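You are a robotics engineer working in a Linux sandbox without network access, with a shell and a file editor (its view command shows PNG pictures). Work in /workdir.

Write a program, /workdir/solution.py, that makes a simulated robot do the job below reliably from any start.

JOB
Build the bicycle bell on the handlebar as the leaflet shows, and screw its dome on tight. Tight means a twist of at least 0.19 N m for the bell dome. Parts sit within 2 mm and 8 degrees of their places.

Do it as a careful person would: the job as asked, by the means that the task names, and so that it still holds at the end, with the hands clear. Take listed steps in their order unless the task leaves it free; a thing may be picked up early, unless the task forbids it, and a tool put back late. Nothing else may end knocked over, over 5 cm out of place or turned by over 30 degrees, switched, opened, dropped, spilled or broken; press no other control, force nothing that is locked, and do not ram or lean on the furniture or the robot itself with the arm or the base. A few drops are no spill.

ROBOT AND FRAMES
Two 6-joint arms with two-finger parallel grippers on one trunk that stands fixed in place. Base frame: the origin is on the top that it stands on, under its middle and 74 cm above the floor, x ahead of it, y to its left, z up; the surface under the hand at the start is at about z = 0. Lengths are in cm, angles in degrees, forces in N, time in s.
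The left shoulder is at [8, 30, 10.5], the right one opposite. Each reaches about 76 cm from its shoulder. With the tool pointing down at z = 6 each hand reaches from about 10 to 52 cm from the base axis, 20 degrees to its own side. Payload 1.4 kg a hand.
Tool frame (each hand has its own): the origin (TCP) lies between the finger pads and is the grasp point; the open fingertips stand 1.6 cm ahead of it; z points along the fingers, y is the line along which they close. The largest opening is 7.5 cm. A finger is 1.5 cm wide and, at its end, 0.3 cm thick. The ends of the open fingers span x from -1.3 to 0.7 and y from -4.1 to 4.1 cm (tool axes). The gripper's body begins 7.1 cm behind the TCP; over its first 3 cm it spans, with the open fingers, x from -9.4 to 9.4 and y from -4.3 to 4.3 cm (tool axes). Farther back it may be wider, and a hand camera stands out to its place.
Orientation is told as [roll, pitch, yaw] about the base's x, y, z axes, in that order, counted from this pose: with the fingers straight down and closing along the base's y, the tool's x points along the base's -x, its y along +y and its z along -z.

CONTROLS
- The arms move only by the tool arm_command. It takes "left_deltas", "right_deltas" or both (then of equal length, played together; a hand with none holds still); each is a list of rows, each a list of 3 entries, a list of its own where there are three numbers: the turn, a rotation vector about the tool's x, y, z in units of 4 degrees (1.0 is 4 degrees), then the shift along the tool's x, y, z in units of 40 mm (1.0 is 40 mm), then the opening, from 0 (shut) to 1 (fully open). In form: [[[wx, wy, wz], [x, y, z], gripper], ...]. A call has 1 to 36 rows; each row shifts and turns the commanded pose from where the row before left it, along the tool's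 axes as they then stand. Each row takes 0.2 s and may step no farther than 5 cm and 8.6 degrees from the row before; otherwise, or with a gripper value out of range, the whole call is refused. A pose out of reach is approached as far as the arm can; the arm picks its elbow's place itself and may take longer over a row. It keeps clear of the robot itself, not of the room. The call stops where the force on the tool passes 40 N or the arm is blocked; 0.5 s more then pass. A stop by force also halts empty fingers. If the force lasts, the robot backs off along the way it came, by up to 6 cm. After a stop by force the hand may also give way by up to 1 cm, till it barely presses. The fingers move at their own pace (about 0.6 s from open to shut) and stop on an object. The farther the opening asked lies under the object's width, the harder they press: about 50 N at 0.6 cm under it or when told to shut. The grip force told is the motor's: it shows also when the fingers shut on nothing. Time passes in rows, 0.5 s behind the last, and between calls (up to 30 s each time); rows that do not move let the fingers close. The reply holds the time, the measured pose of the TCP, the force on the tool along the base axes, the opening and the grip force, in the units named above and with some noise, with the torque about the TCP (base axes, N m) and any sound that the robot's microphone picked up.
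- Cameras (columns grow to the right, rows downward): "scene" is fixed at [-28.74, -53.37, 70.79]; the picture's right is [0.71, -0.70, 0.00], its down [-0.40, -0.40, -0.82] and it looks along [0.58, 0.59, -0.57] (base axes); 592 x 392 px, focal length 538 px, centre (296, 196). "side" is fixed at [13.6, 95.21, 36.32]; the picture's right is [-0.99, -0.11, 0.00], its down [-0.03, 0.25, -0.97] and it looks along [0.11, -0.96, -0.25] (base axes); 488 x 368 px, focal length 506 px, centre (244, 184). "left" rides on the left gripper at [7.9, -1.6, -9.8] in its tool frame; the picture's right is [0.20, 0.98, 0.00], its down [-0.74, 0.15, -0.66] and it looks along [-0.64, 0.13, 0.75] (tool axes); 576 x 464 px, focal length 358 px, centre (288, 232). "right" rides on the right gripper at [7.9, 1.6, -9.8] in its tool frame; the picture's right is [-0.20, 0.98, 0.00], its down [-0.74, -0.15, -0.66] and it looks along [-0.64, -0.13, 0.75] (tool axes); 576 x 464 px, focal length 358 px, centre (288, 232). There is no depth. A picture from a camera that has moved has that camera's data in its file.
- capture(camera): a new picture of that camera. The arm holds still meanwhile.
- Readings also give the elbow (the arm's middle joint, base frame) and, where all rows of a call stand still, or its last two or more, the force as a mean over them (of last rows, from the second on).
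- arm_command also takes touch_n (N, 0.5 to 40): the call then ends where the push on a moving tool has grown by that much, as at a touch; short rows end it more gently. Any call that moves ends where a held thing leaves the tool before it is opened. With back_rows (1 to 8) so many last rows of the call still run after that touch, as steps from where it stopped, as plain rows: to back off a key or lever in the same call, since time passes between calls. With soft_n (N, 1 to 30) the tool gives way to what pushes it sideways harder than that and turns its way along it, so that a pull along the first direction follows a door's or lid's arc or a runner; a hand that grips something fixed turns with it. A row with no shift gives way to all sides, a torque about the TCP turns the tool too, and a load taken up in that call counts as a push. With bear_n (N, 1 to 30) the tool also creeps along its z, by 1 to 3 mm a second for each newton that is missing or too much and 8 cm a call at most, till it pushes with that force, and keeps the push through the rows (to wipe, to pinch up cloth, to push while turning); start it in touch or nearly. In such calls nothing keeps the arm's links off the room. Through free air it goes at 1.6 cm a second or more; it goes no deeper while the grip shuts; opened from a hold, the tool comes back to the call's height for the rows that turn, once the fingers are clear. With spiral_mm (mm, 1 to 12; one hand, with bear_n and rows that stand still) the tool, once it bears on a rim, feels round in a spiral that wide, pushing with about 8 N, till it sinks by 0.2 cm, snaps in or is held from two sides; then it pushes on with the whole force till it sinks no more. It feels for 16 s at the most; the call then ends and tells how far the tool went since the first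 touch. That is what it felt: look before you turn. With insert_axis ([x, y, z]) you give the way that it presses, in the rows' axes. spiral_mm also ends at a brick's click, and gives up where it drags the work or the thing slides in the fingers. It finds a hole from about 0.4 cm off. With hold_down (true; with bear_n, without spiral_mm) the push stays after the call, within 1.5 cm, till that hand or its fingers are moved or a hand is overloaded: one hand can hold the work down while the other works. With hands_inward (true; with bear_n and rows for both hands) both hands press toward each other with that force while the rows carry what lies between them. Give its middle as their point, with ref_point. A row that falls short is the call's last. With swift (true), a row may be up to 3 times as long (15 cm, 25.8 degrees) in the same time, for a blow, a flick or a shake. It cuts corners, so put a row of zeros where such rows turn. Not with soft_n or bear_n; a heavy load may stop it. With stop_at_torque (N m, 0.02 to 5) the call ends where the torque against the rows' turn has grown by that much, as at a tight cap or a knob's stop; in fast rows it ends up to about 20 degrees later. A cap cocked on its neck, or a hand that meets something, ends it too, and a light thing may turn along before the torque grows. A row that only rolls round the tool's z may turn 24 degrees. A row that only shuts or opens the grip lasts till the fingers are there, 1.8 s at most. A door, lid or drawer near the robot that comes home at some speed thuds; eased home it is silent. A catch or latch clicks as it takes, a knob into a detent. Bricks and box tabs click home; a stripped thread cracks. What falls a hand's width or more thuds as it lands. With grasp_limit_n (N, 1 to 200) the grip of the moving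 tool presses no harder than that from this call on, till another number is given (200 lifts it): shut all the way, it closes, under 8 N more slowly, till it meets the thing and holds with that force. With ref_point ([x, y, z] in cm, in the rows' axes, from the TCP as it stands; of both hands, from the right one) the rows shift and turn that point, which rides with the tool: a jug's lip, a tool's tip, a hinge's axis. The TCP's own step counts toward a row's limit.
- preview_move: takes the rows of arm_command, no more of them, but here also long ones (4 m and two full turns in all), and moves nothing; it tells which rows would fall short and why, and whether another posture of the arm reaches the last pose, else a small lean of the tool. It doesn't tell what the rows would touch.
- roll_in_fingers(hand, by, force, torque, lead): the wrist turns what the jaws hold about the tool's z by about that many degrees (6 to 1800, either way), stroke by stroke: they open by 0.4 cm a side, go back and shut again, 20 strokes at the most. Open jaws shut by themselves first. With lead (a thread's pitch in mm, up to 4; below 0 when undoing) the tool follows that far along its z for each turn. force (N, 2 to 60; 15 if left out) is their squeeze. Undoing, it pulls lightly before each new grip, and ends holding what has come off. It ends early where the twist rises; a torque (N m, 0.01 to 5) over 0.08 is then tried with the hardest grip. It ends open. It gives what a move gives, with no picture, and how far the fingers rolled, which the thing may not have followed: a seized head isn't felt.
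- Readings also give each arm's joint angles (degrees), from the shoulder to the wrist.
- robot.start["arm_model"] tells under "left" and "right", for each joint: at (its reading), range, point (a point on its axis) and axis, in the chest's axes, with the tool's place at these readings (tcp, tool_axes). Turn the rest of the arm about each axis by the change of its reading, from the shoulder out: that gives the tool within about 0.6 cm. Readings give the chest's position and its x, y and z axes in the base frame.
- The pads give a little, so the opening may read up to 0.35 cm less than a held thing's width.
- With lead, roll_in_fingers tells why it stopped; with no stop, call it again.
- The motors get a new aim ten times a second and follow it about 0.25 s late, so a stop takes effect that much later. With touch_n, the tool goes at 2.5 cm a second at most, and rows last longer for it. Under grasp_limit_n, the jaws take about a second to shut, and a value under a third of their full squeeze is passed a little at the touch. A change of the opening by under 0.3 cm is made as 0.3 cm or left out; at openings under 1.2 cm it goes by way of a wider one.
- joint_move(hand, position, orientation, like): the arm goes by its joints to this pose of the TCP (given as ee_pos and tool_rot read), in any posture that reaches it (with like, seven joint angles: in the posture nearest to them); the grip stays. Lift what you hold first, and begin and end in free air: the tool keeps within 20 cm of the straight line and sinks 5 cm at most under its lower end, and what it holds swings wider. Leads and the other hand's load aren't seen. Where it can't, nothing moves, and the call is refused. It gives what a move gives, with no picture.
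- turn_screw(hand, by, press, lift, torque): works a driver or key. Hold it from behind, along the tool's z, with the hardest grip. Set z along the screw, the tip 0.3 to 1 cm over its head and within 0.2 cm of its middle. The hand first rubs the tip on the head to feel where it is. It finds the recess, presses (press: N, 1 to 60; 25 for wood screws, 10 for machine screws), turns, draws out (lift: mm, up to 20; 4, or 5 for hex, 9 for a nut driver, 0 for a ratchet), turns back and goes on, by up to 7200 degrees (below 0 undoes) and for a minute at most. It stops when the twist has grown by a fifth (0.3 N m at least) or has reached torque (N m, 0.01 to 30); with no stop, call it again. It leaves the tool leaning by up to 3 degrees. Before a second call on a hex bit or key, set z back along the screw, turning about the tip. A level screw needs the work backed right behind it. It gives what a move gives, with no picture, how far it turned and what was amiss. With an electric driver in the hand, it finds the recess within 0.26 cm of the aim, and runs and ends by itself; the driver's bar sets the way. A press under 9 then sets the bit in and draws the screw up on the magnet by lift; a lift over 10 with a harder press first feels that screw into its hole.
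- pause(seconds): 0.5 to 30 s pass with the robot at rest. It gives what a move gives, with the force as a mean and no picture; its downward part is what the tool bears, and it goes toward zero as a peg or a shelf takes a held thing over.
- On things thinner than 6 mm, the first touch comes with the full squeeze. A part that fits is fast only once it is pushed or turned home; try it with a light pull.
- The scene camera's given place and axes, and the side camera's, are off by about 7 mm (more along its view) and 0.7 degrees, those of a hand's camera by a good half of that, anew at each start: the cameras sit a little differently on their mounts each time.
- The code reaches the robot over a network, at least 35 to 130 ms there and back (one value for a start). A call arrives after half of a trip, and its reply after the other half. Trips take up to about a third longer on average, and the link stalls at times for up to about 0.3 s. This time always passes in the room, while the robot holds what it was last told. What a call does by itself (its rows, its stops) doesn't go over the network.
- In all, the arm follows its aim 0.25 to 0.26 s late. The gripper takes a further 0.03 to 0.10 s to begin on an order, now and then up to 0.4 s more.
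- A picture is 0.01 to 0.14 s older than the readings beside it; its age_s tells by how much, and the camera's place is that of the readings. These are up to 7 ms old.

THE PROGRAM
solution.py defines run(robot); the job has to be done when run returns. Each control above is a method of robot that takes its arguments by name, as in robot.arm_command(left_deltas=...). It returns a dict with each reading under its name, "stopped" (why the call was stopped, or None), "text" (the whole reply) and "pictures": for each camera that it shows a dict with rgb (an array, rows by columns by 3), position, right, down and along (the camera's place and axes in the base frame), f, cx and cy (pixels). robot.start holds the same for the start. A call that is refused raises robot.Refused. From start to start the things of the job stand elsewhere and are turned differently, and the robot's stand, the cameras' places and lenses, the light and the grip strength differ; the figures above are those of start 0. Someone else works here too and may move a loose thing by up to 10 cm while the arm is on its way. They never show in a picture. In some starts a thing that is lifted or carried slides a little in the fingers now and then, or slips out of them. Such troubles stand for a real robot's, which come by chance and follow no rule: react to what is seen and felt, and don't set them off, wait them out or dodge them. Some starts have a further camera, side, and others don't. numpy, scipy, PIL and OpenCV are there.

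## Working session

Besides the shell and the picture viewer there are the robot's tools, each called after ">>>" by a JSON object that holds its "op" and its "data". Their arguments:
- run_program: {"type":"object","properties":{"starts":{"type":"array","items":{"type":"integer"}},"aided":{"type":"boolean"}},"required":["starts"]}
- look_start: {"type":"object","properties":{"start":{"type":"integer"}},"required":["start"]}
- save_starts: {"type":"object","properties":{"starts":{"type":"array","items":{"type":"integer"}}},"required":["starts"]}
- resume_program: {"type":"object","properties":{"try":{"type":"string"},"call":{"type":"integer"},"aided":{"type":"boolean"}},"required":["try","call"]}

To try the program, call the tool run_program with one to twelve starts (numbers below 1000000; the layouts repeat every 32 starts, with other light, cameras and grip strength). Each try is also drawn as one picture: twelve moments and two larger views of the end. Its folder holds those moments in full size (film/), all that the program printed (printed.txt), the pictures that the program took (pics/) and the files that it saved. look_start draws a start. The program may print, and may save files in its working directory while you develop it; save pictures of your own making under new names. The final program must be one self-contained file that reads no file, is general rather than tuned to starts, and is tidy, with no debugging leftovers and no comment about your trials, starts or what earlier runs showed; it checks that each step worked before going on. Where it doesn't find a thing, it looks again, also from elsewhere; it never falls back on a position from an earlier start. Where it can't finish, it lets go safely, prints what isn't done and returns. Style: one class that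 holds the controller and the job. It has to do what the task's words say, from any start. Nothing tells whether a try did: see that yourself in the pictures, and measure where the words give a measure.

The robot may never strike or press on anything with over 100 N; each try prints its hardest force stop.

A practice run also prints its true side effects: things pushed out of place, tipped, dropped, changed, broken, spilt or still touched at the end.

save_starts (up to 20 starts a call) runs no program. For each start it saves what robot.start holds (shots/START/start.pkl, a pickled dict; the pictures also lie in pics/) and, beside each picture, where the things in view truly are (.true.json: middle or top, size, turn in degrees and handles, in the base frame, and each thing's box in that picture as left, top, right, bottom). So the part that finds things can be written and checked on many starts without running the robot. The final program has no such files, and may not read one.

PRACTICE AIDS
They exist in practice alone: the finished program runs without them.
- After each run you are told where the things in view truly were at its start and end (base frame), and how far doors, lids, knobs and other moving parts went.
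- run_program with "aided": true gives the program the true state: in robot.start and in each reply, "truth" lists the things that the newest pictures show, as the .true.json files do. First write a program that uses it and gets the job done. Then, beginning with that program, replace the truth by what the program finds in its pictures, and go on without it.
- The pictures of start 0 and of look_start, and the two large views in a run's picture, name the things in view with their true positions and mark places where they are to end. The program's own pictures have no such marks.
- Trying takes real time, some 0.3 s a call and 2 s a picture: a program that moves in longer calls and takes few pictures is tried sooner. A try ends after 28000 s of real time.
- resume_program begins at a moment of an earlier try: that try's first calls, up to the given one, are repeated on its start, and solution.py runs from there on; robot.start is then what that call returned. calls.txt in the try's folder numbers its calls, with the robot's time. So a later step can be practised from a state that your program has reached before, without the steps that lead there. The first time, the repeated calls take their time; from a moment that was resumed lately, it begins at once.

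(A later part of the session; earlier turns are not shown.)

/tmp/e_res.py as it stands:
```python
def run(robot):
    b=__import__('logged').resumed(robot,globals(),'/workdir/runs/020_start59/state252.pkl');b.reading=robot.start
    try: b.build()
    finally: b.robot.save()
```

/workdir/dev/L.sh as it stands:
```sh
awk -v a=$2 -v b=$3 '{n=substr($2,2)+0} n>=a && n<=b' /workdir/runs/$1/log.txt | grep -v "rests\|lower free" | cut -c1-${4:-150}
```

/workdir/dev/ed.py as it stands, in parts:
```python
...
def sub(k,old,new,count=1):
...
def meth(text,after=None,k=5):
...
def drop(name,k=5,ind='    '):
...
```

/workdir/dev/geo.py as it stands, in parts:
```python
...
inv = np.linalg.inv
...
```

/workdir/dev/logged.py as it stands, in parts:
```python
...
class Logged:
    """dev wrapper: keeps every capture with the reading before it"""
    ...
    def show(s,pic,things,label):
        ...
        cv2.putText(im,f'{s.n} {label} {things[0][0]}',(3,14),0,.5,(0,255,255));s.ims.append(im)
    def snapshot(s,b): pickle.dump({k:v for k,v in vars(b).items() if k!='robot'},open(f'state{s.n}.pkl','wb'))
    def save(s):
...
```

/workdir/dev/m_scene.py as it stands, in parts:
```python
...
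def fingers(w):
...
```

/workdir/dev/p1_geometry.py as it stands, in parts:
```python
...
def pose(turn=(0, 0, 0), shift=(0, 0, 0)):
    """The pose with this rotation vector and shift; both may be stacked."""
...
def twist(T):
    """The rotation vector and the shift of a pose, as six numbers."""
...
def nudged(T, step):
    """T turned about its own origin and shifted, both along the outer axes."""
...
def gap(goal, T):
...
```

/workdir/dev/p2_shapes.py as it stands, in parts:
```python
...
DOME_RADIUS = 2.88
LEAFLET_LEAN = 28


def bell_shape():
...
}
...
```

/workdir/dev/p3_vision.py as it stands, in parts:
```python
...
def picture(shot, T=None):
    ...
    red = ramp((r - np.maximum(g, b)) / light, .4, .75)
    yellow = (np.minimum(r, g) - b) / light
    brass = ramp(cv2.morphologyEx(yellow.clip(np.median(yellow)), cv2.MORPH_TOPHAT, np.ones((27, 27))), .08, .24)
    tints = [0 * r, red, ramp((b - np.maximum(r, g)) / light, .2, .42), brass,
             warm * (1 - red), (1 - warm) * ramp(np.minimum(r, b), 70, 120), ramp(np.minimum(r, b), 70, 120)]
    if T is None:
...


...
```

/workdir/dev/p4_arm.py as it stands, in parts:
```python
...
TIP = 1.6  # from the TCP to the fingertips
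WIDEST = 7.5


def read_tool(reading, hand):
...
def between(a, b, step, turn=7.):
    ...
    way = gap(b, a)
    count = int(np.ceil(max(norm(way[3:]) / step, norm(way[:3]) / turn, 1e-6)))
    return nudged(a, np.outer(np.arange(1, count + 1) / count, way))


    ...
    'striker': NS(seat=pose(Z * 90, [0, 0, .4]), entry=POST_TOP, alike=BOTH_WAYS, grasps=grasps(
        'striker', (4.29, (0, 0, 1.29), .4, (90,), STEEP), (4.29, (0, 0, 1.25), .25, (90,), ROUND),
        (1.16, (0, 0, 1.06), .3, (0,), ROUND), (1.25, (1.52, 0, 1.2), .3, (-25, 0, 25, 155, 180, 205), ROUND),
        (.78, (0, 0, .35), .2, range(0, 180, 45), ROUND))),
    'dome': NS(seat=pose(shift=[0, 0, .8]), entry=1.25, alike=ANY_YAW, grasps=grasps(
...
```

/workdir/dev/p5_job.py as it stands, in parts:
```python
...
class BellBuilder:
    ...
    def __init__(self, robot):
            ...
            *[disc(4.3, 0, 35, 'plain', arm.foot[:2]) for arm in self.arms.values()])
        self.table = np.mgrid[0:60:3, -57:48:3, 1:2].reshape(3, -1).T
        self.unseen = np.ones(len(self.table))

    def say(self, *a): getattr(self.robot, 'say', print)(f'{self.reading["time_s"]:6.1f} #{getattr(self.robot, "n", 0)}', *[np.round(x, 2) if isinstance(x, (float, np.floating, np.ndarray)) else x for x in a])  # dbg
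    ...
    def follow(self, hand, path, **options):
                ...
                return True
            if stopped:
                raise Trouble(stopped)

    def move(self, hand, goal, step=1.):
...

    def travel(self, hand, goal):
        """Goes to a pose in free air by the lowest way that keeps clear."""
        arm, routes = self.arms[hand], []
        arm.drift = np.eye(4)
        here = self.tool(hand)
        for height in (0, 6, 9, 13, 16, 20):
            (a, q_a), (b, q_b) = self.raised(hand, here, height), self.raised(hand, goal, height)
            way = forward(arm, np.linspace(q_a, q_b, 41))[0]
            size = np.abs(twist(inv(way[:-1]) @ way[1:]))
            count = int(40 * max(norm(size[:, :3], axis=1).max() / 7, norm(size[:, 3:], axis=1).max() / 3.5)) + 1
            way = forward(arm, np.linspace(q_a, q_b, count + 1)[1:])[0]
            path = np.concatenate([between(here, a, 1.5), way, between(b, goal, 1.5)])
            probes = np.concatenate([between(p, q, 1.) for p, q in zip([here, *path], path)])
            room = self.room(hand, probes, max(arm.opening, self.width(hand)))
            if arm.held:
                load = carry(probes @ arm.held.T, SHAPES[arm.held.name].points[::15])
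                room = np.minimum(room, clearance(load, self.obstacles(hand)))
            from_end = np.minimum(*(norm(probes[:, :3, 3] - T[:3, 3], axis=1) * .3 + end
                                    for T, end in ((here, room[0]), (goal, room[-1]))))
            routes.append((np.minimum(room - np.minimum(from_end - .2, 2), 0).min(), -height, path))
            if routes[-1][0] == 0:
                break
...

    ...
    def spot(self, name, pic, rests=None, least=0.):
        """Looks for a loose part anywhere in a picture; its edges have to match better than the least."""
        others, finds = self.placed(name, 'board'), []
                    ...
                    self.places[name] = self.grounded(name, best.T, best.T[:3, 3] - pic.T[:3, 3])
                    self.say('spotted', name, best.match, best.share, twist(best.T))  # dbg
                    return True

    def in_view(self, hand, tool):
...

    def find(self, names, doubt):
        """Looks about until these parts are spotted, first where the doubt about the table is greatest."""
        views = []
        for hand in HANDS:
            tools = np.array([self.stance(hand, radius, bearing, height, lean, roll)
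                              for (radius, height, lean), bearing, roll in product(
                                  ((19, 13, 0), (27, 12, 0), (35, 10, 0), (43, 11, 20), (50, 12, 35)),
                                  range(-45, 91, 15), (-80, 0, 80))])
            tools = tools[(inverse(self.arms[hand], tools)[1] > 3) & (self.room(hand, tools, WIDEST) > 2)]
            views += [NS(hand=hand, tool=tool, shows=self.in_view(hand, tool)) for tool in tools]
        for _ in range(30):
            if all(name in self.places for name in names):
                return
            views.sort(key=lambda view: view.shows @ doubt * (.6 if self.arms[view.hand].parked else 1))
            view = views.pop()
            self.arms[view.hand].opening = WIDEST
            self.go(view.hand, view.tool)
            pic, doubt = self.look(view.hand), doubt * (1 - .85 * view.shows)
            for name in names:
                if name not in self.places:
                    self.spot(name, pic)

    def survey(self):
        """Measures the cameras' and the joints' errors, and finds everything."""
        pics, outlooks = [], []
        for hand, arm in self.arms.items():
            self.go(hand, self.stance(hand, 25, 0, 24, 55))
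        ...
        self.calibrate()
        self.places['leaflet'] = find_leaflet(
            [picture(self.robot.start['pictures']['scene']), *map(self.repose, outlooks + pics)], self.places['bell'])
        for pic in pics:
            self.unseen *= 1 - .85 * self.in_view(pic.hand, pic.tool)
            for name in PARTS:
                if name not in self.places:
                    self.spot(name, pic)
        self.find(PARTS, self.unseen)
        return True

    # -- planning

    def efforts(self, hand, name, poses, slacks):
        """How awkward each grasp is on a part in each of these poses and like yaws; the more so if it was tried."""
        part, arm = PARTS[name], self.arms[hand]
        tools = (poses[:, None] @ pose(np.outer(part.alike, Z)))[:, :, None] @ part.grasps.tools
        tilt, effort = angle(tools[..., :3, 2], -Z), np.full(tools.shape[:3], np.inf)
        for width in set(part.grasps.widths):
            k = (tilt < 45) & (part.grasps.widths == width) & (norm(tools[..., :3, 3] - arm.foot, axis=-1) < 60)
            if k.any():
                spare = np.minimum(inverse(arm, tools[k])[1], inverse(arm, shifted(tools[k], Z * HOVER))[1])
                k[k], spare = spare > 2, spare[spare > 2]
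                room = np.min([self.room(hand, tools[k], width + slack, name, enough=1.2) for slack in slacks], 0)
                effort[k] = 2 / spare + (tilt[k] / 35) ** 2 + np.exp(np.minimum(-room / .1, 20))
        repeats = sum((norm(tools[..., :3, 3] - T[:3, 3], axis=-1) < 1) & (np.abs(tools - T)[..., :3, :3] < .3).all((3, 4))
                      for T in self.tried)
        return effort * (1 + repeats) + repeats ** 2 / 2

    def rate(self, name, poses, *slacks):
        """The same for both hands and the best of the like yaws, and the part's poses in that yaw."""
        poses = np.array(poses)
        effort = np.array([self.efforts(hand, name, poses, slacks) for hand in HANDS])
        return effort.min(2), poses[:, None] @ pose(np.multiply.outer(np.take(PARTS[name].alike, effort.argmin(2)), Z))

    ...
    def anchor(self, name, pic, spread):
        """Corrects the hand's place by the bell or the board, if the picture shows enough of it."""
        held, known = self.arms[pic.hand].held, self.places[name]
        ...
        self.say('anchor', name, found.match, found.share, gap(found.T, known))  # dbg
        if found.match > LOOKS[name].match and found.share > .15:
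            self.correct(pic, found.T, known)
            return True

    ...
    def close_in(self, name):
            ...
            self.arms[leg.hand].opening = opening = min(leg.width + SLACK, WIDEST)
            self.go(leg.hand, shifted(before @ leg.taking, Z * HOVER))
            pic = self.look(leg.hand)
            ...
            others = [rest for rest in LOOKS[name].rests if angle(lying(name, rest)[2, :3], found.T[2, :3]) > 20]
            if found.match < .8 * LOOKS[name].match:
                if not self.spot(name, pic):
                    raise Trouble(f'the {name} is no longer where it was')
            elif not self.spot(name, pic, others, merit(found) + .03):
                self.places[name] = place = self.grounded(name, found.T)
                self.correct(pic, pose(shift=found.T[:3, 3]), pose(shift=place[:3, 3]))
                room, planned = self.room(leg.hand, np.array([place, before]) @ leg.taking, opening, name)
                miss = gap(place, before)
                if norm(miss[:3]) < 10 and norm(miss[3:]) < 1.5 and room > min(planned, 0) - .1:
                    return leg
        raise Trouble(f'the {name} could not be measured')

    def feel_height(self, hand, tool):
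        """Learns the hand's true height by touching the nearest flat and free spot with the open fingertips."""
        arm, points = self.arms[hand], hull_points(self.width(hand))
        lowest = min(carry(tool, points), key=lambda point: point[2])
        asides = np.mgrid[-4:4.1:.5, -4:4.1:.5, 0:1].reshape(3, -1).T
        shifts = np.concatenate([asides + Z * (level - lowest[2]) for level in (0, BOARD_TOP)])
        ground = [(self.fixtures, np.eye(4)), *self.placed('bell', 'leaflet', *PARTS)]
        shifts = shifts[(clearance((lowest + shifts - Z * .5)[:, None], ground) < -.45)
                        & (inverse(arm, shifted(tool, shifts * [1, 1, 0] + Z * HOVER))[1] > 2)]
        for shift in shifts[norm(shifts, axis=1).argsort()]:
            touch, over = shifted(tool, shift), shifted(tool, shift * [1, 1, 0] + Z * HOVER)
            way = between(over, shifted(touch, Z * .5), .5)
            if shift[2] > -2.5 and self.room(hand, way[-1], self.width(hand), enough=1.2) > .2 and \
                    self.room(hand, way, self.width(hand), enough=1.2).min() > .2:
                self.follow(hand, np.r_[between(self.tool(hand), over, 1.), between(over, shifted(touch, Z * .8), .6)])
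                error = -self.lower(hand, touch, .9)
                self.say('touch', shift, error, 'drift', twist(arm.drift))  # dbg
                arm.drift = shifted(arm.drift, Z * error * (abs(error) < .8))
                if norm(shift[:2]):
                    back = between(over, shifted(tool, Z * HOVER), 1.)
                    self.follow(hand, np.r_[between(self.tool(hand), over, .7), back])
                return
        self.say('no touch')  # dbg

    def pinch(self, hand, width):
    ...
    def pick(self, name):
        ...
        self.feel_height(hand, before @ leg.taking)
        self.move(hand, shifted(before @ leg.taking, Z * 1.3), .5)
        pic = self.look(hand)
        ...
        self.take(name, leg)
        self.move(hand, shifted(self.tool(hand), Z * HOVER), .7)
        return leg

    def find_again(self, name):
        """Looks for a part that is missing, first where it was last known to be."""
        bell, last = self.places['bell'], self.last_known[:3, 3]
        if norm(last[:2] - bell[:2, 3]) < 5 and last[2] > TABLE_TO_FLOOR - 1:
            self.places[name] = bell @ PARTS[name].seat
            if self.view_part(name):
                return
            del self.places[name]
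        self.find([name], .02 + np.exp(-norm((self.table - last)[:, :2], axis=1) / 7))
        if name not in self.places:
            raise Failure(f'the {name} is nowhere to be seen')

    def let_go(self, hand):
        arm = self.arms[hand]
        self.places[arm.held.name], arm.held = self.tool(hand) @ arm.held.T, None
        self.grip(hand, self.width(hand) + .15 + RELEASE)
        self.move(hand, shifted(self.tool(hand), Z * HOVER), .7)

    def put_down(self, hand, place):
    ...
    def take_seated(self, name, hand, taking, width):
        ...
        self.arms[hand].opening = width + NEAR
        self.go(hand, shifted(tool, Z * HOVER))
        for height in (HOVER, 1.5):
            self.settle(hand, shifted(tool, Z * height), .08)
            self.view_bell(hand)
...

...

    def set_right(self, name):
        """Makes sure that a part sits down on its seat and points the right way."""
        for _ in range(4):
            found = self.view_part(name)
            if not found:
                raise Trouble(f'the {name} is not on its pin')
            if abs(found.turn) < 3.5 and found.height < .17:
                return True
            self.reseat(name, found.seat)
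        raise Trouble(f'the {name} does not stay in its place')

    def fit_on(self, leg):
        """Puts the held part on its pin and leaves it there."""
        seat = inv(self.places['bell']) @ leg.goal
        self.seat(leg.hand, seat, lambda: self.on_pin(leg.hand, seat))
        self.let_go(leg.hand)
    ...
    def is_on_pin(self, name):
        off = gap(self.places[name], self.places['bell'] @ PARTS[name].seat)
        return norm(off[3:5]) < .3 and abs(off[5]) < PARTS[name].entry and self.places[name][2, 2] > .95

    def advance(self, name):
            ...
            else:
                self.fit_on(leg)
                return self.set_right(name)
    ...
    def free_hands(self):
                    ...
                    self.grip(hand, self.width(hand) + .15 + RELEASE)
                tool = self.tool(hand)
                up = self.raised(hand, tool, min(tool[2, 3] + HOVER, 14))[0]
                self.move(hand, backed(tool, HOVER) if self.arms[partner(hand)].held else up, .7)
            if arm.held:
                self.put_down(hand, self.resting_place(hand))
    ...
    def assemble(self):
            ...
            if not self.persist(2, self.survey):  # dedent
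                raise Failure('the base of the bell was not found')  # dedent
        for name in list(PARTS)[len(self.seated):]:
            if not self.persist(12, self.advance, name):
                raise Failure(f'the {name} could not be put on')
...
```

```bash
cd /workdir/dev; cat > e40.py <<'E'
from ed import *
# ---- wall, table
sub(2,"LEAFLET_LEAN = 28\n","LEAFLET_LEAN = 28\nBENCH = 36, 54  # how far the hands may go from the bell: across the handlebar, where a wall stands, and along it\n")
sub(5,"""        self.table = np.mgrid[0:60:3, -57:48:3, 1:2].reshape(3, -1).T
        self.unseen = np.ones(len(self.table))
""","""        self.table = self.unseen = None
""")
sub(3,"warm * (1 - red), (1 - warm) * ramp(np.minimum(r, b), 70, 120), ramp(np.minimum(r, b), 70, 120)]",
      "warm * (1 - red), (1 - warm) * (1 - blue) * bright, bright]")
sub(3,"    tints = [0 * r, red, ramp((b - np.maximum(r, g)) / light, .2, .42), brass,\n             warm","    tints = [0 * r, red, blue, brass, warm")
sub(3,"    yellow = (np","    blue = ramp((b - np.maximum(r, g)) / light, .2, .42)\n    bright = ramp(np.minimum(r, b), 70, 120)\n    yellow = (np")
sub(4,"WIDEST = 7.5\n","WIDEST = 7.5\nRISE = .8  # how far a hand goes straight up from a grasp before it draws back along its fingers\n")
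meth('''
def through(poses, step):
    """The same for a way through several poses."""
    return np.concatenate([between(a, b, step) for a, b in zip(poses, poses[1:])])
''',after='between',k=4)
meth('''
def drawn(tool, distance):
    """The tool on its way back from a grasp."""
    return shifted(backed(tool, max(distance - RISE, 0)), Z * min(distance, RISE))
''',after='backed',k=4)
sub(4,"""'striker', (4.29, (0, 0, 1.29), .4, (90,), STEEP)""","""'striker', (4.29, (0, 0, 1.29), .4, (90,), STEEP)""")
sub(4,"(.78, (0, 0, .35), .2, range(0, 180, 45), ROUND)","(.78, (0, 0, .15), .25, range(0, 180, 45), ROUND)")
sub(5,"""            if stopped:
                raise Trouble(stopped)
""","""            if stopped or not options and norm(self.reading[hand + '_force']) > 15:
                raise Trouble(stopped or f'the {hand} hand has run into something')
""")
meth('''
    def draw_back(self, hand):
        tool = self.tool(hand)
        self.follow(hand, through([tool, drawn(tool, RISE), drawn(tool, HOVER)], .8))
''',after='move')
meth('''
    def route(self, hand, here, goal, back, height):
        """A way that keeps to this height, and leaves and nears low poses so far along the fingers."""
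        start, end = (backed(T, back * (T[2, 3] < 9)) for T in (here, goal))
        (a, q_a), (b, q_b) = self.raised(hand, start, height), self.raised(hand, end, height)
        way = forward(self.arms[hand], np.linspace(q_a, q_b, 41))[0]
        size = np.abs(twist(inv(way[:-1]) @ way[1:]))
        count = int(40 * max(norm(size[:, :3], axis=1).max() / 7, norm(size[:, 3:], axis=1).max() / 3.5)) + 1
        way = forward(self.arms[hand], np.linspace(q_a, q_b, count + 1)[1:])[0]
        return np.concatenate([through([here, start, a], 1.5), way, through([b, end, goal], 1.5)])
''',after='raised')
meth('''
    def travel(self, hand, goal):
        """Goes to a pose in free air by the lowest way that keeps clear."""
        arm, routes = self.arms[hand], []
        arm.drift = np.eye(4)
        here = self.tool(hand)
        for back, height in product((0, 5), (0, 6, 9, 13, 16, 20)):
            path = self.route(hand, here, goal, back, height)
            probes = through([here, *path], 1.)
            room = self.room(hand, probes, max(arm.opening, self.width(hand)))
            if arm.held:
                load = carry(probes @ arm.held.T, SHAPES[arm.held.name].points[::15])
                room = np.minimum(room, clearance(load, self.obstacles(hand)))
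            from_end = np.minimum(*(norm(probes[:, :3, 3] - T[:3, 3], axis=1) * .3 + end
                                    for T, end in ((here, room[0]), (goal, room[-1]))))
            routes.append((np.minimum(room - np.minimum(from_end - .2, 2), 0).min(), -len(routes), path))
            if routes[-1][0] == 0:
                break
        if max(r[0] for r in routes) < -.5: self.say('tight route', np.array([r[0] for r in routes]), room.min())  # dbg
        self.follow(hand, max(routes)[2])
''')
sub(4,"""    return np.concatenate([between(a, b, step) for a, b in zip(poses, poses[1:])])""","""    return np.concatenate([between(a, b, step) for a, b in zip(poses, poses[1:])])""")
sub(4,"turn, 1e-6)))\n    return nudged(a, np.outer(np.arange(1, count + 1) / count, way))","turn, 1e-6)))\n    return nudged(a, np.outer(np.arange(1, count + 1) / count, way))")
sub(5,"""                    self.say('spotted', name, best.match, best.share, twist(best.T))  # dbg
                    return True
""","""                    self.say('spotted', name, best.match, best.share, twist(best.T))  # dbg
                    return merit(best)
""")
sub(5,'''its edges have to match better than the least."""''','''returns its merit if that is over the least."""''')
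meth('''
    def repeats(self, tools):
        """How often a hand has been sent to each of these poses to look for a part or to take it."""
        return sum((norm(tools[..., :3, 3] - T[:3, 3], axis=-1) < 1) & (np.abs(tools - T)[..., :3, :3] < .3).all((-1, -2))
                   for T in self.tried)
''',after='in_view')
meth('''
    def find(self, names, doubt):
        """Looks about until these parts are spotted, first where the doubt about the table is greatest."""
        views = []
        for hand in HANDS * any(name not in self.places for name in names):
            tools = np.array([self.stance(hand, radius, bearing, height, lean, roll)
                              for (radius, height, lean), bearing, roll in product(
                                  ((19, 13, 0), (27, 12, 0), (35, 10, 0), (43, 11, 20), (50, 12, 35)),
                                  range(-45, 91, 15), (-80, 0, 80))])
            tools = tools[(inverse(self.arms[hand], tools)[1] > 3) & (self.room(hand, tools, WIDEST) > 2)]
            views += [NS(hand=hand, tool=tool, shows=self.in_view(hand, tool) / (1 + self.repeats(tool)))
                      for tool in tools]
        for _ in range(30):
            if all(name in self.places for name in names):
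                break
            views.sort(key=lambda view: view.shows @ doubt * (.6 if self.arms[view.hand].parked else 1))
            view = views.pop()
            self.tried.append(view.tool)
            self.arms[view.hand].opening = WIDEST
            self.go(view.hand, view.tool)
            pic, doubt = self.look(view.hand), doubt * (1 - .85 * view.shows)
            for name in names:
                if name not in self.places:
                    self.spot(name, pic)
        return True
''')
sub(5,'"""Measures the cameras\' and the joints\' errors, and finds everything."""','"""Measures the cameras\' and the joints\' errors, and finds what the same pictures show."""')
sub(5,"""        self.places['leaflet'] = find_leaflet(
            [picture(self.robot.start['pictures']['scene']), *map(self.repose, outlooks + pics)], self.places['bell'])
        for pic in pics:
            self.unseen *= 1 - .85 * self.in_view(pic.hand, pic.tool)
            for name in PARTS:
                if name not in self.places:
                    self.spot(name, pic)
        self.find(PARTS, self.unseen)
        return True
""","""        bell, (across, along) = self.places['bell'], BENCH
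        self.places['leaflet'] = find_leaflet(
            [picture(self.robot.start['pictures']['scene']), *map(self.repose, outlooks + pics)], bell)
        self.fixtures = shape(self.fixtures, *[prism(oblong(50, 50, at=at), -10, 90, 'plain', T=bell, step=50) for at in (
            (across + 50, -49), (across + 50, 49), (0, along + 55), (0, -along - 55))])
        self.table = carry(bell, np.mgrid[-across:across:3, -along:along:3, -6:-5].reshape(3, -1).T)
        self.unseen = np.prod([1 - .85 * self.in_view(pic.hand, pic.tool) for pic in pics], 0) * self.near(bell, 25)
        for name in PARTS:
            best = 0
            for pic in pics:
                if best < 1.25 * LOOKS[name].match:
                    best = self.spot(name, pic, least=best) or best
        return True
""")
meth('''
    def near(self, place, distance):
        """How near each point of the table is to a place, from 1 down to 0."""
        return np.exp(-norm((self.table - place[:3, 3])[:, :2], axis=1) / distance)
''',after='in_view')
sub(5,"""        bell, last = self.places['bell'], self.last_known[:3, 3]
        if norm(last[:2] - bell[:2, 3]) < 5 and last[2] > TABLE_TO_FLOOR - 1:""","""        bell, last = self.places['bell'], self.last_known
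        if norm((last - bell)[:2, 3]) < 5 and last[2, 3] > TABLE_TO_FLOOR - 1:""")
sub(5,".02 + np.exp(-norm((self.table - last)[:, :2], axis=1) / 7)",".02 + self.near(last, 7)")
sub(5,"""                raise Failure('the base of the bell was not found')  # dedent
""","""                raise Failure('the base of the bell was not found')  # dedent
            self.persist(2, self.find, PARTS, self.unseen)  # dedent
""")
meth('''
    def efforts(self, hand, name, poses, slacks):
        """How awkward each grasp is on a part in each of these poses and like yaws; the more so if it was tried."""
        part, arm = PARTS[name], self.arms[hand]
        tools = (poses[:, None] @ pose(np.outer(part.alike, Z)))[:, :, None] @ part.grasps.tools
        tilt, effort = angle(tools[..., :3, 2], -Z), np.full(tools.shape[:3], np.inf)
        for width in set(part.grasps.widths):
            k = (tilt < 45) & (part.grasps.widths == width) & (norm(tools[..., :3, 3] - arm.foot, axis=-1) < 60)
            if k.any():
                spare = np.min([inverse(arm, T)[1] for T in (tools[k], shifted(tools[k], Z * HOVER), drawn(tools[k], HOVER))], 0)
                k[k], spare = spare > 2, spare[spare > 2]
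                way = np.array([tools[k], drawn(tools[k], RISE)])
                room = np.min([self.room(hand, way, width + slack, name, enough=1.2) for slack in slacks], (0, 1))
                own = hand_room(inv(poses)[np.nonzero(k)[0]] @ way, width + SLACK, [(SHAPES[name], np.eye(4))], .6).min(0)
                sight = clearance(carry(drawn(tools[k], HOVER), np.linspace(arm.mount[:3, 3], Z * (HOVER + TIP), 16)[:-2]),
                                  self.placed(name), 1)
                effort[k] = (2 / spare + (tilt[k] / 35) ** 2 + np.exp(np.minimum(-room / .1, 20))
                             + np.exp(np.minimum(-own / .1, 20)) + 2 * ramp(sight, .5, -.3))
        repeats = self.repeats(tools)
        return effort * (1 + repeats) + repeats ** 2 / 2
''')
sub(5,"""        if found.match > LOOKS[name].match and found.share > .15:
            self.correct""","""        if found.match > LOOKS[name].match * np.clip(norm((found.T - known)[:3, 3]), .35, 1) and found.share > .15:
            self.correct""")
sub(5,'''if the picture shows enough of it."""''','''if the picture shows enough of it for so great a change."""''')
sub(5,"self.go(leg.hand, shifted(before @ leg.taking, Z * HOVER))","self.go(leg.hand, drawn(before @ leg.taking, HOVER))")
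sub(5,"""            if found.match < .8 * LOOKS[name].match:
                if not self.spot(name, pic):
                    raise Trouble(f'the {name} is no longer where it was')
            elif not self.spot(name, pic, others, merit(found) + .03):
                self.places[name] = place = self.grounded(name, found.T)
                self.correct(pic, pose(shift=found.T[:3, 3]), pose(shift=place[:3, 3]))
                room, planned = self.room(leg.hand, np.array([place, before]) @ leg.taking, opening, name)
                miss = gap(place, before)
                if norm(miss[:3]) < 10 and norm(miss[3:]) < 1.5 and room > min(planned, 0) - .1:
                    return leg
""","""            if self.spot(name, pic, others if found.match > .8 * LOOKS[name].match else None, merit(found) + .03):
                continue
            if found.match < .6 * LOOKS[name].match:
                raise Trouble(f'the {name} is no longer where it was')
            self.places[name] = place = self.grounded(name, found.T)
            self.correct(pic, pose(shift=found.T[:3, 3]), pose(shift=place[:3, 3]))
            room, planned = self.room(leg.hand, np.array([place, before]) @ leg.taking, opening, name)
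            miss = gap(place, before)
            if norm(miss[:3]) < 10 and norm(miss[3:]) < 1.5 and room > min(planned, 0) - .1:
                return leg
""")
meth('''
    def feel_height(self, hand, tool):
        """Learns the hand's true height by touching the nearest flat and free spot with the open fingertips."""
        arm, width = self.arms[hand], self.width(hand)
        lowest, hover = min(carry(tool, hull_points(width)), key=lambda point: point[2]), drawn(tool, HOVER)
        asides = np.mgrid[-4:4.1:.5, -4:4.1:.5, 0:1].reshape(3, -1).T
        shifts = np.concatenate([asides + Z * (level - lowest[2]) for level in (0, BOARD_TOP)])
        ground = [(self.fixtures, np.eye(4)), *self.placed('bell', 'leaflet', *PARTS)]
        shifts = shifts[(clearance((lowest + shifts - Z * .5)[:, None], ground) < -.45) & (shifts[:, 2] > -2.5)
                        & (inverse(arm, shifted(hover, shifts * [1, 1, 0]))[1] > 2)
                        & (self.room(hand, shifted(tool, shifts + Z * .5), width, enough=1.2) > .2)]
        for shift in shifts[norm(shifts, axis=1).argsort()]:
            touch = shifted(tool, shift)
            way = [hover, shifted(hover, shift * [1, 1, 0]), drawn(touch, RISE)]
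            if self.room(hand, through(way, .5), width, enough=1.2).min() > .2:
                self.follow(hand, through(way, .7))
                error = -self.lower(hand, touch, .9)
                self.say('touch', shift, error, 'drift', twist(arm.drift))  # dbg
                arm.drift = shifted(arm.drift, Z * error * (abs(error) < .8))
                if norm(shift[:2]):
                    self.follow(hand, through([self.tool(hand), *way[::-1]], .8))
                return
        self.say('no touch')  # dbg
''')
sub(5,"self.move(hand, shifted(before @ leg.taking, Z * 1.3), .5)","self.move(hand, drawn(before @ leg.taking, 1.3), .5)")
sub(5,"""        self.move(hand, shifted(self.tool(hand), Z * HOVER), .7)
        return leg""","""        self.draw_back(hand)
        return leg""")
sub(5,"""        self.grip(hand, self.width(hand) + .15 + RELEASE)
        self.move(hand, shifted(self.tool(hand), Z * HOVER), .7)
""","""        self.grip(hand, self.width(hand) + .15 + RELEASE)
        self.draw_back(hand)
""")
sub(5,"""                    self.move(hand, shifted(self.tool(hand), Z * HOVER), .7)
                    return True""","""                    self.draw_back(hand)
                    return True""")
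sub(5,"""        self.go(hand, shifted(tool, Z * HOVER))
        for height in (HOVER, 1.5):
            self.settle(hand, shifted(tool, Z * height), .08)""","""        self.go(hand, drawn(tool, HOVER))
        for distance in (HOVER, 1.5):
            self.settle(hand, drawn(tool, distance), .08)""")
sub(5,"""                tool = self.tool(hand)
                up = self.raised(hand, tool, min(tool[2, 3] + HOVER, 14))[0]
                self.move(hand, backed(tool, HOVER) if self.arms[partner(hand)].held else up, .7)
""","""                if self.arms[partner(hand)].held:
                    self.move(hand, backed(self.tool(hand), HOVER), .7)
                elif self.tool(hand)[2, 3] < 12:
                    self.draw_back(hand)
""")
E
python e40.py && python build.py && cat par.sh && cp -r bak033 /tmp/old && time sh par.sh t12.py
```

```text
1694 lines
export OMP_NUM_THREADS=1 OPENBLAS_NUM_THREADS=1; (python $1 0 $2 $3 > o0.txt 2>&1 & python $1 1 $2 $3 > o1.txt 2>&1; wait); cat o0.txt o1.txt
32 | le r  6.1=2.9+3.2 w0.9| ge l  6.3=3.0+3.2 w1.9| br r  6.1=2.8+3.3 w3.5| st lH 8.0=2.8+2.8 w0.8| do r  5.8=2.8+3.0 w5.8 23s
33 | le l  6.8=3.2+3.6 w0.9| ge l  6.0=2.9+3.1 w1.9| br l  6.8=3.2+3.6 w3.5| st l  5.9=2.8+3.1 w4.3| do r  5.8=2.8+3.0 w5.8 24s
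35 | le r  6.0=2.8+3.1 w0.9| ge r  6.2=3.1+3.1 w1.9| br r  6.7=3.4+3.3 w3.5| st l* 12.3=2.8+2.8 w1.2| do r  5.8=2.9+2.9 w5.8 29s
37 | le l  6.4=3.1+3.3 w0.9| ge r  5.9=2.9+3.0 w1.9| br r  6.4=2.9+3.4 w3.5| st r  5.7=2.8+2.9 w4.3| do r  5.8=2.8+2.9 w5.8 24s
39 | le l  6.2=2.9+3.4 w0.9| ge l  6.3=3.0+3.2 w1.9| br r  6.4=3.1+3.3 w3.5| st r* 13.9=3.6+3.5 w1.2| do r  5.8=2.8+2.9 w5.8 23s
41 | le lH 8.2=2.9+2.9 w0.6| ge l  6.3=2.9+3.4 w1.9| br r  6.7=3.4+3.3 w3.5| st l* 13.0=3.1+3.1 w1.2| do r  5.7=2.8+2.9 w5.8 24s
43 | le l  6.0=2.9+3.1 w0.9| ge l  6.0=2.9+3.1 w1.9| br l  7.2=3.5+3.6 w3.5| st l  6.0=2.9+3.1 w4.3| do r  5.8=2.8+3.0 w5.8 25s
13 | le l  6.0=2.9+3.1 w0.9| br l  6.5=3.2+3.3 w3.5| st l  5.8=2.9+2.9 w4.3| do l* 14.2=3.8+3.7 w5.8 22s
47 | le l* 12.6=2.9+2.8 w0.6| ge r  7.3=3.4+3.8 w1.9| br r  6.8=3.5+3.3 w3.5| st r  5.7=2.8+2.9 w4.3| do r  5.7=2.8+2.9 w5.8 23s
49 | le r  6.0=2.8+3.1 w0.9| ge l  6.6=3.2+3.4 w1.9| br r  7.5=4.0+3.4 w3.5| st r* 12.9=3.1+3.1 w1.2| do r  5.8=2.8+2.9 w5.8 23s
51 | le l  6.5=2.9+3.6 w0.9| br l  6.5=3.2+3.3 w3.5| st lH 8.1=2.9+2.9 w0.8| do l  5.7=2.8+2.9 w5.8 22s
53 | le l  6.0=2.9+3.1 w0.9| ge l  6.1=3.0+3.1 w1.9| br l  6.5=2.8+3.6 w3.5| st l  6.0=2.9+3.1 w4.3| do l* 14.0=3.5+3.7 w5.8 27s
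55 | le rH 8.1=2.8+2.8 w0.6| ge r  5.9=2.9+3.0 w1.9| br r  6.1=2.8+3.3 w3.5| st r  5.9=2.9+3.0 w4.3| do r  5.8=2.9+2.9 w5.8 26s
57 | le r  6.1=2.9+3.2 w0.9| ge r  6.0=3.0+3.1 w1.9| br r  6.9=3.6+3.3 w3.5| st l* 12.4=2.8+2.8 w4.3| do r  5.7=2.8+2.9 w5.8 24s
59 | le r  6.0=2.8+3.2 w0.9| ge r  5.9=2.9+3.0 w1.9| br r  6.2=2.9+3.3 w3.5| st r  6.6=3.5+3.1 w4.3| do r  5.7=2.8+2.9 w5.8 25s
61 | le r  6.9=3.6+3.3 w0.9| ge r  6.4=3.3+3.1 w1.9| br r  6.2=2.9+3.3 w3.5| st l* 12.4=2.8+2.8 w1.2| do r  6.3=3.4+2.9 w5.8 26s
63 | le l  6.3=3.0+3.2 w0.9| ge l  6.3=3.0+3.3 w1.9| br r  7.5=4.1+3.5 w3.5| st r  5.8=2.8+3.0 w4.3| do r  6.2=3.2+3.0 w5.8 27s
 0 | le r  6.1=2.9+3.2 w0.9| ge l  6.2=2.9+3.2 w1.9| br r  6.2=2.9+3.3 w3.5| st rH 8.1=2.8+2.8 w0.8| do r  5.8=2.8+3.0 w5.8 23s
34 | le r  6.0=2.8+3.2 w0.9| ge l  6.2=3.0+3.3 w1.9| br r  6.7=3.0+3.8 w3.5| st r  5.8=2.8+3.0 w4.3| do r  5.8=2.8+3.0 w5.8 22s
36 | le l  6.5=3.1+3.4 w0.9| ge l  6.2=2.9+3.2 w1.9| br r  6.8=3.5+3.3 w3.5| st l  6.3=3.0+3.3 w4.3| do r  5.8=2.8+3.0 w5.8 24s
38 | le r  6.0=2.8+3.2 w0.9| ge l* 12.5=2.8+2.8 w1.9| br r  6.2=2.9+3.3 w3.5| st r  6.1=3.0+3.1 w4.3| do r  5.8=2.9+2.9 w5.8 27s
40 | le r  6.0=2.9+3.1 w0.9| ge l  6.2=3.0+3.3 w1.9| br r  7.0=3.7+3.3 w3.5| st l  7.0=3.6+3.4 w4.3| do r  5.8=2.8+3.0 w5.8 24s
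42 | le l  6.0=2.9+3.1 w0.9| ge l  6.1=3.0+3.1 w1.9| br l* 14.7=3.1+4.2 w0.9| st l* 12.5=2.8+2.8 w1.2| do r  5.7=2.8+2.9 w5.8 24s
44 | le r  6.2=3.0+3.2 w0.9| ge l  6.3=3.0+3.3 w1.9| br r  6.7=3.4+3.3 w3.5| st l  6.3=3.0+3.3 w4.3| do r  5.8=2.8+3.0 w5.8 23s
46 | le r  6.3=3.1+3.2 w0.9| ge l  6.4=3.1+3.3 w1.9| br l  7.8=3.7+4.1 w3.5| st l* 12.4=2.8+2.8 w1.2| do r  5.8=2.8+3.0 w5.8 25s
48 | le rH 8.1=2.8+2.8 w0.6| ge r  6.1=3.0+3.1 w1.9| br r  6.2=2.9+3.3 w3.5| st l* 12.4=2.8+2.8 w4.3| do r* 15.5=4.2+4.6 w5.8 25s
50 | le l  6.8=3.1+3.8 w0.9| ge l  6.3=3.0+3.3 w1.9| br l  8.4=4.3+4.1 w3.5| st l  7.2=3.9+3.3 w4.3| do r  5.8=2.8+3.0 w5.8 23s
52 | le r  6.0=2.8+3.2 w0.9| ge l  6.2=2.9+3.2 w1.9| br r  6.9=3.6+3.3 w3.5| st rH 12.1=2.9+2.9 w4.3| do r  5.8=2.8+3.0 w5.8 24s
54 | le r  6.0=2.9+3.1 w0.9| ge l  6.2=2.9+3.3 w1.9| br l  7.0=2.9+4.0 w3.5| st l  6.4=3.1+3.3 w4.3| do r  5.8=2.8+3.0 w5.8 22s
56 | le r  6.5=3.1+3.4 w0.9| ge l  6.1=3.0+3.2 w1.9| br r  7.2=3.8+3.4 w3.5| st r* 12.5=2.9+2.8 w1.2| do r  5.7=2.8+2.9 w5.8 26s
58 | le r  10.5=4.8+5.7 w0.9| ge r  5.9=2.9+3.0 w1.9| br r  6.1=2.8+3.3 w3.5| st r  5.7=2.8+2.9 w4.3| do r  5.8=2.8+2.9 w5.8 28s
60 | le r  6.2=2.9+3.3 w0.9| ge l  6.3=3.0+3.3 w1.9| br l  8.2=4.1+4.0 w3.5| st r  5.8=2.8+3.0 w4.3| do r  5.8=2.8+3.0 w5.8 24s
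62 | le l* 12.6=2.8+2.8 w0.6| ge r  6.1=3.0+3.1 w1.9| br r  6.1=2.9+3.3 w3.5| st r  5.8=2.8+2.9 w4.3| do r  5.8=2.8+2.9 w5.8 28s
real	6m59.170s
user	13m6.936s
sys	0m17.886s
```

```bash
cd /workdir/dev; cat > e41.py <<'E'
from ed import *
meth('''
    def efforts(self, hand, name, poses, slacks):
        """How awkward each grasp is on a part in each of these poses and like yaws; the more so if it was tried.

        The joints' limits, the tilt, the room beside the fingers and the camera's line of sight count.
        """
        part, arm = PARTS[name], self.arms[hand]
        tools = (poses[:, None] @ pose(np.outer(part.alike, Z)))[:, :, None] @ part.grasps.tools
        tilt, effort = angle(tools[..., :3, 2], -Z), np.full(tools.shape[:3], np.inf)
        sight = np.linspace(arm.mount[:3, 3], Z * (HOVER + TIP), 16)[:-2]
        for width in set(part.grasps.widths):
            k = (tilt < 45) & (part.grasps.widths == width) & (norm(tools[..., :3, 3] - arm.foot, axis=-1) < 60)
            if k.any():
                spare = inverse(arm, np.array([tools[k], shifted(tools[k], Z * HOVER), drawn(tools[k], HOVER)]))[1].min(0)
                k[k], spare = spare > 2, spare[spare > 2]
                way, itself = np.array([tools[k], drawn(tools[k], RISE)]), [(SHAPES[name], np.eye(4))]
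                room = np.min([hand_room(inv(poses)[np.nonzero(k)[0]] @ way, width + SLACK, itself, 1.2),
                               *[self.room(hand, way, width + slack, name, enough=1.2) for slack in slacks]], (0, 1))
                seen = clearance(carry(drawn(tools[k], HOVER), sight), self.placed(name), 1)
                effort[k] = (2 / spare + (tilt[k] / 35) ** 2 + np.exp(np.minimum(-room / .1, 20))
                             + 2 * ramp(seen, .3, -.3))
        repeats = self.repeats(tools)
        return effort * (1 + repeats) + repeats ** 2 / 2
''')
E
python e41.py; time sh par.sh t12.py
```

```text
32 | le r  0.8=0.3+0.5 w0.9| ge l  0.5=0.2+0.4 w1.9| br r  0.7=0.1+0.6 w3.5| st lH 5.3=0.1+0.1 w0.8| do r  0.4=0.1+0.2 w5.8 10s
33 | le l  2.0=0.9+1.1 w0.9| ge l  0.5=0.2+0.3 w1.9| br l  1.4=0.5+0.9 w3.5| st l  0.5=0.1+0.4 w4.3| do r  0.4=0.1+0.3 w5.8 3s
35 | le r  0.7=0.3+0.4 w0.9| ge r  0.8=0.4+0.4 w1.9| br r  1.2=0.7+0.6 w3.5| st l* 1.5=0.1+0.1 w1.2| do r  0.4=0.1+0.2 w5.8 10s
37 | le l  1.9=0.9+0.9 w0.9| ge r  0.5=0.2+0.3 w1.9| br r  0.9=0.2+0.7 w3.5| st r  0.3=0.1+0.2 w4.3| do r  0.3=0.1+0.2 w5.8 3s
39 | le l  1.2=0.4+0.8 w0.9| ge l  0.6=0.2+0.4 w1.9| br r  1.0=0.4+0.6 w3.5| st r* 3.1=0.9+0.8 w1.2| do r  0.3=0.1+0.2 w5.8 9s
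41 | le lH 5.7=0.4+0.4 w0.6| ge l  0.7=0.2+0.5 w1.9| br r  1.2=0.7+0.6 w3.5| st l* 2.2=0.4+0.4 w1.2| do r  0.3=0.1+0.2 w5.8 19s
43 | le l  0.8=0.2+0.6 w0.9| ge l  0.4=0.1+0.3 w1.9| br l  1.7=0.8+0.9 w3.5| st l  0.6=0.2+0.4 w4.3| do r  0.4=0.1+0.3 w5.8 3s
13 | le l  0.7=0.3+0.5 w0.9| br l  1.1=0.5+0.6 w3.5| st l  0.4=0.2+0.2 w4.3| do l* 3.4=1.0+1.0 w5.8 3s
47 | le l* 1.9=0.2+0.1 w0.6| ge r  1.5=0.7+0.8 w1.9| br r  1.3=0.8+0.6 w3.5| st r  0.3=0.1+0.2 w4.3| do r  0.3=0.1+0.2 w5.8 12s
49 | le r  0.7=0.2+0.4 w0.9| ge l  1.0=0.4+0.6 w1.9| br r  2.0=1.3+0.7 w3.5| st r* 2.1=0.4+0.4 w1.2| do r  0.3=0.1+0.2 w5.8 9s
51 | le l  1.3=0.8+0.5 w0.9| br l  1.1=0.5+0.6 w3.5| st lH 5.4=0.2+0.2 w0.8| do l  0.3=0.1+0.2 w5.8 9s
53 | le l  0.7=0.1+0.5 w0.9| ge l  0.5=0.2+0.3 w1.9| br l  1.0=0.1+0.9 w3.5| st l  0.6=0.2+0.4 w4.3| do l* 3.2=0.7+1.0 w5.8 5s
55 | le rH 5.6=0.3+0.3 w0.6| ge r  0.5=0.2+0.3 w1.9| br r  0.7=0.1+0.6 w3.5| st r  0.5=0.2+0.3 w4.3| do r  0.4=0.2+0.2 w5.8 13s
57 | le r  0.8=0.3+0.5 w0.9| ge r  0.6=0.2+0.3 w1.9| br r  1.5=0.9+0.6 w3.5| st l* 1.6=0.1+0.1 w4.3| do r  0.3=0.1+0.2 w5.8 9s
59 | le r  0.7=0.2+0.5 w0.9| ge r  0.5=0.2+0.3 w1.9| br r  0.7=0.2+0.6 w3.5| st l  1.1=0.3+0.8 w4.3| do r  0.3=0.1+0.2 w5.8 3s
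61 | le r  1.9=1.0+0.9 w0.9| ge r  1.0=0.6+0.4 w1.9| br r  0.8=0.2+0.6 w3.5| st l* 1.6=0.1+0.1 w1.2| do r  0.9=0.7+0.2 w5.8 9s
63 | le l  1.3=0.5+0.9 w0.9| ge l  0.6=0.2+0.4 w1.9| br r  2.1=1.3+0.7 w3.5| st r  0.4=0.1+0.3 w4.3| do r  0.7=0.5+0.2 w5.8 3s
 0 | le r  0.8=0.3+0.5 w0.9| ge l  0.5=0.2+0.4 w1.9| br r  0.8=0.2+0.6 w3.5| st rH 5.3=0.1+0.1 w0.8| do r  0.3=0.1+0.2 w5.8 10s
34 | le r  0.7=0.2+0.4 w0.9| ge l  0.5=0.2+0.4 w1.9| br r  1.3=0.3+1.0 w3.5| st r  0.4=0.1+0.3 w4.3| do r  0.4=0.1+0.2 w5.8 3s
36 | le l  1.3=0.5+0.8 w0.9| ge l  0.7=0.2+0.5 w1.9| br r  1.4=0.8+0.6 w3.5| st l  0.9=0.3+0.6 w4.3| do r  0.4=0.1+0.3 w5.8 3s
38 | le r  0.7=0.3+0.4 w0.9| ge l* 1.6=0.1+0.1 w1.9| br r  0.8=0.2+0.6 w3.5| st r  0.6=0.3+0.3 w4.3| do r  0.4=0.2+0.2 w5.8 5s
40 | le r  0.7=0.2+0.5 w0.9| ge l  0.5=0.2+0.4 w1.9| br r  1.6=1.0+0.6 w3.5| st l  1.4=0.7+0.7 w4.3| do r  0.3=0.1+0.3 w5.8 3s
42 | le l  0.9=0.2+0.7 w0.9| ge l  0.6=0.2+0.4 w1.9| br l* 3.9=0.4+1.5 w0.9| st l* 1.6=0.1+0.1 w1.2| do r  0.3=0.1+0.2 w5.8 12s
44 | le r  1.2=0.6+0.6 w0.9| ge l  0.7=0.2+0.5 w1.9| br r  1.2=0.6+0.6 w3.5| st l  0.9=0.3+0.6 w4.3| do r  0.3=0.1+0.3 w5.8 3s
46 | le l  1.3=0.3+1.0 w0.9| ge l  0.6=0.2+0.4 w1.9| br l  2.4=1.0+1.4 w3.5| st l* 1.6=0.1+0.1 w1.2| do r  0.3=0.1+0.2 w5.8 10s
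48 | le rH 5.6=0.3+0.3 w0.6| ge r  0.7=0.3+0.4 w1.9| br r  0.7=0.2+0.6 w3.5| st l* 1.5=0.1+0.1 w4.3| do r* 4.7=1.4+1.9 w5.8 20s
50 | le l  1.4=0.4+1.0 w0.9| ge l  0.6=0.2+0.4 w1.9| br l  2.9=1.6+1.3 w3.5| st l  1.8=1.2+0.6 w4.3| do r  0.4=0.1+0.3 w5.8 5s
52 | le r  0.7=0.3+0.4 w0.9| ge l  0.5=0.2+0.4 w1.9| br r  1.5=0.9+0.6 w3.5| st r* 4.9=2.1+1.4 w4.3| do r  0.4=0.1+0.3 w5.8 9s
54 | le r  0.7=0.3+0.4 w0.9| ge l  0.6=0.1+0.5 w1.9| br l  1.6=0.2+1.3 w3.5| st l  1.0=0.4+0.6 w4.3| do r  0.3=0.1+0.3 w5.8 3s
56 | le l  1.9=1.0+0.9 w0.9| ge l  0.7=0.2+0.5 w1.9| br r  1.8=1.1+0.7 w3.5| st r* 1.7=0.2+0.1 w1.2| do r  0.3=0.1+0.2 w5.8 10s
58 | le l* 1.9=0.1+0.1 w0.9| ge r  0.5=0.2+0.3 w1.9| br r  0.7=0.1+0.6 w3.5| st r  0.3=0.1+0.2 w4.3| do r  0.3=0.1+0.2 w5.8 12s
60 | le r  1.0=0.5+0.5 w0.9| ge l  0.7=0.2+0.4 w1.9| br l  2.8=1.4+1.3 w3.5| st r  0.4=0.1+0.3 w4.3| do r  0.3=0.1+0.2 w5.8 5s
62 | le l* 1.9=0.1+0.1 w1.7| ge r  0.7=0.3+0.4 w1.9| br r  0.7=0.2+0.6 w3.5| st r  0.3=0.1+0.2 w4.3| do r  0.3=0.1+0.2 w5.8 12s
real	2m17.426s
user	4m17.186s
sys	0m6.644s
```

```bash
cd /workdir/dev; cat res.sh; ls *res*.py; cat > e42.py <<'E'
from ed import *
meth('''
    def spot_astray(self, name, pic):
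        """Looks for a part that lies anyhow on the bell's base."""
        middle, look = self.places['bell'][:3, 3] + Z * .7, LOOKS[name]
        patch = NS(pixel=project(pic, middle), scale=3 / look.span * pic.f / norm(middle - pic.T[:3, 3]))
        best = max((search(name, pic, patch, rest, TABLE_TO_FLOOR + rise, [15, 15, 15, 2, 2, .4], self.placed(name))
                    for rest in look.rests for rise in (0, .8)), key=merit)
        self.say('astray', name, best.match, best.share, twist(inv(self.places['bell']) @ best.T))  # dbg
        self.robot.show(pic, [(name, best.T), ('bell', self.places['bell'])], 'astray')  # dbg
        if merit(best) > look.match:
            self.places[name] = self.grounded(name, best.T, best.T[:3, 3] - pic.T[:3, 3])
            return True
''',after='spot')
meth('''
    def find_again(self, name):
        """Looks for a part that is missing, first where it was last known to be."""
        bell, last = self.places['bell'], self.last_known
        if norm((last - bell)[:2, 3]) > 5 or last[2, 3] < TABLE_TO_FLOOR - 1:
            self.find([name], .02 + self.near(last, 7))
        if name not in self.places:
            self.places[name] = bell @ PARTS[name].seat
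            if not any(self.inspect(name, pic) or self.spot(name, pic) or self.spot_astray(name, pic)
                       for pic in self.views_of(name)):
                del self.places[name]
                self.find([name], .02 + self.near(bell, 7))
        if name not in self.places:
            raise Failure(f'the {name} is nowhere to be seen')
''')
drop('view_part')
meth('''
    def views_of(self, name):
        """Yields pictures of a part on the bell: from where the hand is, then from the places that show it best."""
        pic, place, views = self.look(self.active), self.places[name], []
        if self.anchor('bell', pic, [.5, .5, 1, .5, .5, .5]):
            yield pic
        for hand, arm in self.arms.items():
            tools = pose(np.outer(range(0, 360, 30), Z), place[:3, 3] * [1, 1, 0] + Z * 14) @ DOWN
            for tool in tools[(inverse(arm, tools)[1] > 3) & (self.room(hand, tools, WIDEST) > 1)]:
                arm.lens.T = tool @ arm.mount
                share = edges(SHAPES[name], place, arm.lens, [(OPEN_HAND, tool), *self.placed(name)]).share
                views.append(NS(hand=hand, tool=tool, share=share))
        for _ in range(3):
            view = max(views, key=lambda view: view.share / (1 + self.repeats(view.tool)))
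            self.tried.append(view.tool)
            self.arms[view.hand].opening = WIDEST
            self.go(view.hand, view.tool)
            yield self.view_bell(view.hand)
''',after='inspect')
meth('''
    def reseat(self, name, seat, anew):
        """Turns a part that is on its pin to its place and lets it down, or else puts it on anew."""
        part, here = PARTS[name], self.places[name]
        effort = np.array([self.efforts(hand, name, np.array([here, seat]), (0, NEAR)).max(0) for hand in HANDS])
        h, spin, g = np.unravel_index(effort.argmin(), effort.shape)
        hand, taking = HANDS[h], pose(Z * part.alike[spin]) @ part.grasps.tools[g]
        self.say('reseat', name, hand, anew, effort.min(), twist(here @ taking @ inv(DOWN)), part.grasps.widths[g])  # dbg
        if effort.min() > 30:
            raise Trouble(f'there is no room to set the {name} right')
        self.take_seated(name, hand, taking, part.grasps.widths[g])
        if anew:
            self.move(hand, shifted(self.tool(hand), Z * HOVER), .7)
            return self.fit_on(hand, seat)
        held, level = self.arms[hand].held, shifted(seat, Z * (here - seat)[2, 3])
        try:
            self.follow(hand, between(here, level, 1., 3.) @ inv(held.T))
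            self.lower(hand, seat @ inv(held.T))
        finally:
            self.let_go(hand)
''')
meth('''
    def set_right(self, name):
        """Makes sure that a part sits down on its seat and points the right way."""
        was_high = False
        for _ in range(5):
            found = next(filter(None, (self.inspect(name, pic) for pic in self.views_of(name))), None)
            if not found:
                raise Trouble(f'the {name} is not on its pin')
            is_high = found.height > .17 and name not in self.seated
            if abs(found.turn) < 3.5 and not is_high:
                return True
            self.reseat(name, found.seat, is_high and was_high)
            was_high = is_high and not was_high
        raise Trouble(f'the {name} does not stay in its place')
''')
meth('''
    def fit_on(self, hand, place):
        """Puts the held part on its pin and leaves it there."""
        seat = inv(self.places['bell']) @ place
        self.seat(hand, seat, lambda: self.on_pin(hand, seat))
        self.let_go(hand)
        self.robot.snapshot(self)  # dbg
''')
sub(5,"self.fit_on(leg)","self.fit_on(leg.hand, leg.goal)")
sub(5,"return norm(off[3:5]) < .3 and abs","return norm(off[3:5]) < .2 and abs")
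E
python e42.py; python build.py; grep -n "view_part" p5_job.py
```

```text
# sh res.sh 020_start59 252 -> build a resuming solution, print the call to resume from
sed "s/RUN/$1/;s/NUM/$2/" e_res.py > /tmp/e_res.py; python build.py /tmp/e_res.py; head -$2 ../runs/$1/calls.txt | grep -v capture | tail -1
e_res.py
1715 lines
666:    def view_partner(self, hand):
696:            self.view_partner(taker)
```

```bash
cd /workdir/dev; cat e_res.py; cat > e_drop.py <<'E'
def run(robot):
    import os
    num=int(os.getcwd().split('start')[-1]);robot = __import__('logged').Logged(robot, globals())
    b=BellBuilder(robot);seat0=b.seat;done=set();dice=np.random.default_rng(num)
    def seat(hand,seat,fasten):
        held=b.arms[hand].held
        if num<110 or held.name in done: return seat0(hand,seat,fasten)
        done.add(held.name);bell=b.places['bell']
        for _ in range(200):
            off=shifted(seat,np.r_[dice.uniform(-1.3,1.3,2),PARTS[held.name].entry+.5-seat[2,3]])
            if norm((off-seat)[:2,3])>.5 and norm(off[:2,3])<2 and b.room(hand,bell@off@inv(held.T),held.width+.6)>.1 and clearance(carry(bell@off,SHAPES[held.name].points[::5]),b.placed())>.1: break
        b.go(hand,bell@shifted(off,Z*2.5)@inv(held.T));b.view_bell(hand);b.move(hand,bell@off@inv(held.T),.5);b.let_go(hand)
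        b.say('TEST DROP',held.name,off[:3,3]);raise Trouble('test drop')
    b.seat=seat
    try: b.build()
    finally:
        del b.seat;robot.save()
E
sed -i "s/if k!='robot'}/if k not in('robot','seat')}/" logged.py; python build.py e_drop.py
```

```text
def run(robot):
    b=__import__('logged').resumed(robot,globals(),'/workdir/runs/RUN/stateNUM.pkl');b.reading=robot.start
    try: b.build()
    finally: b.robot.save()
1734 lines
```

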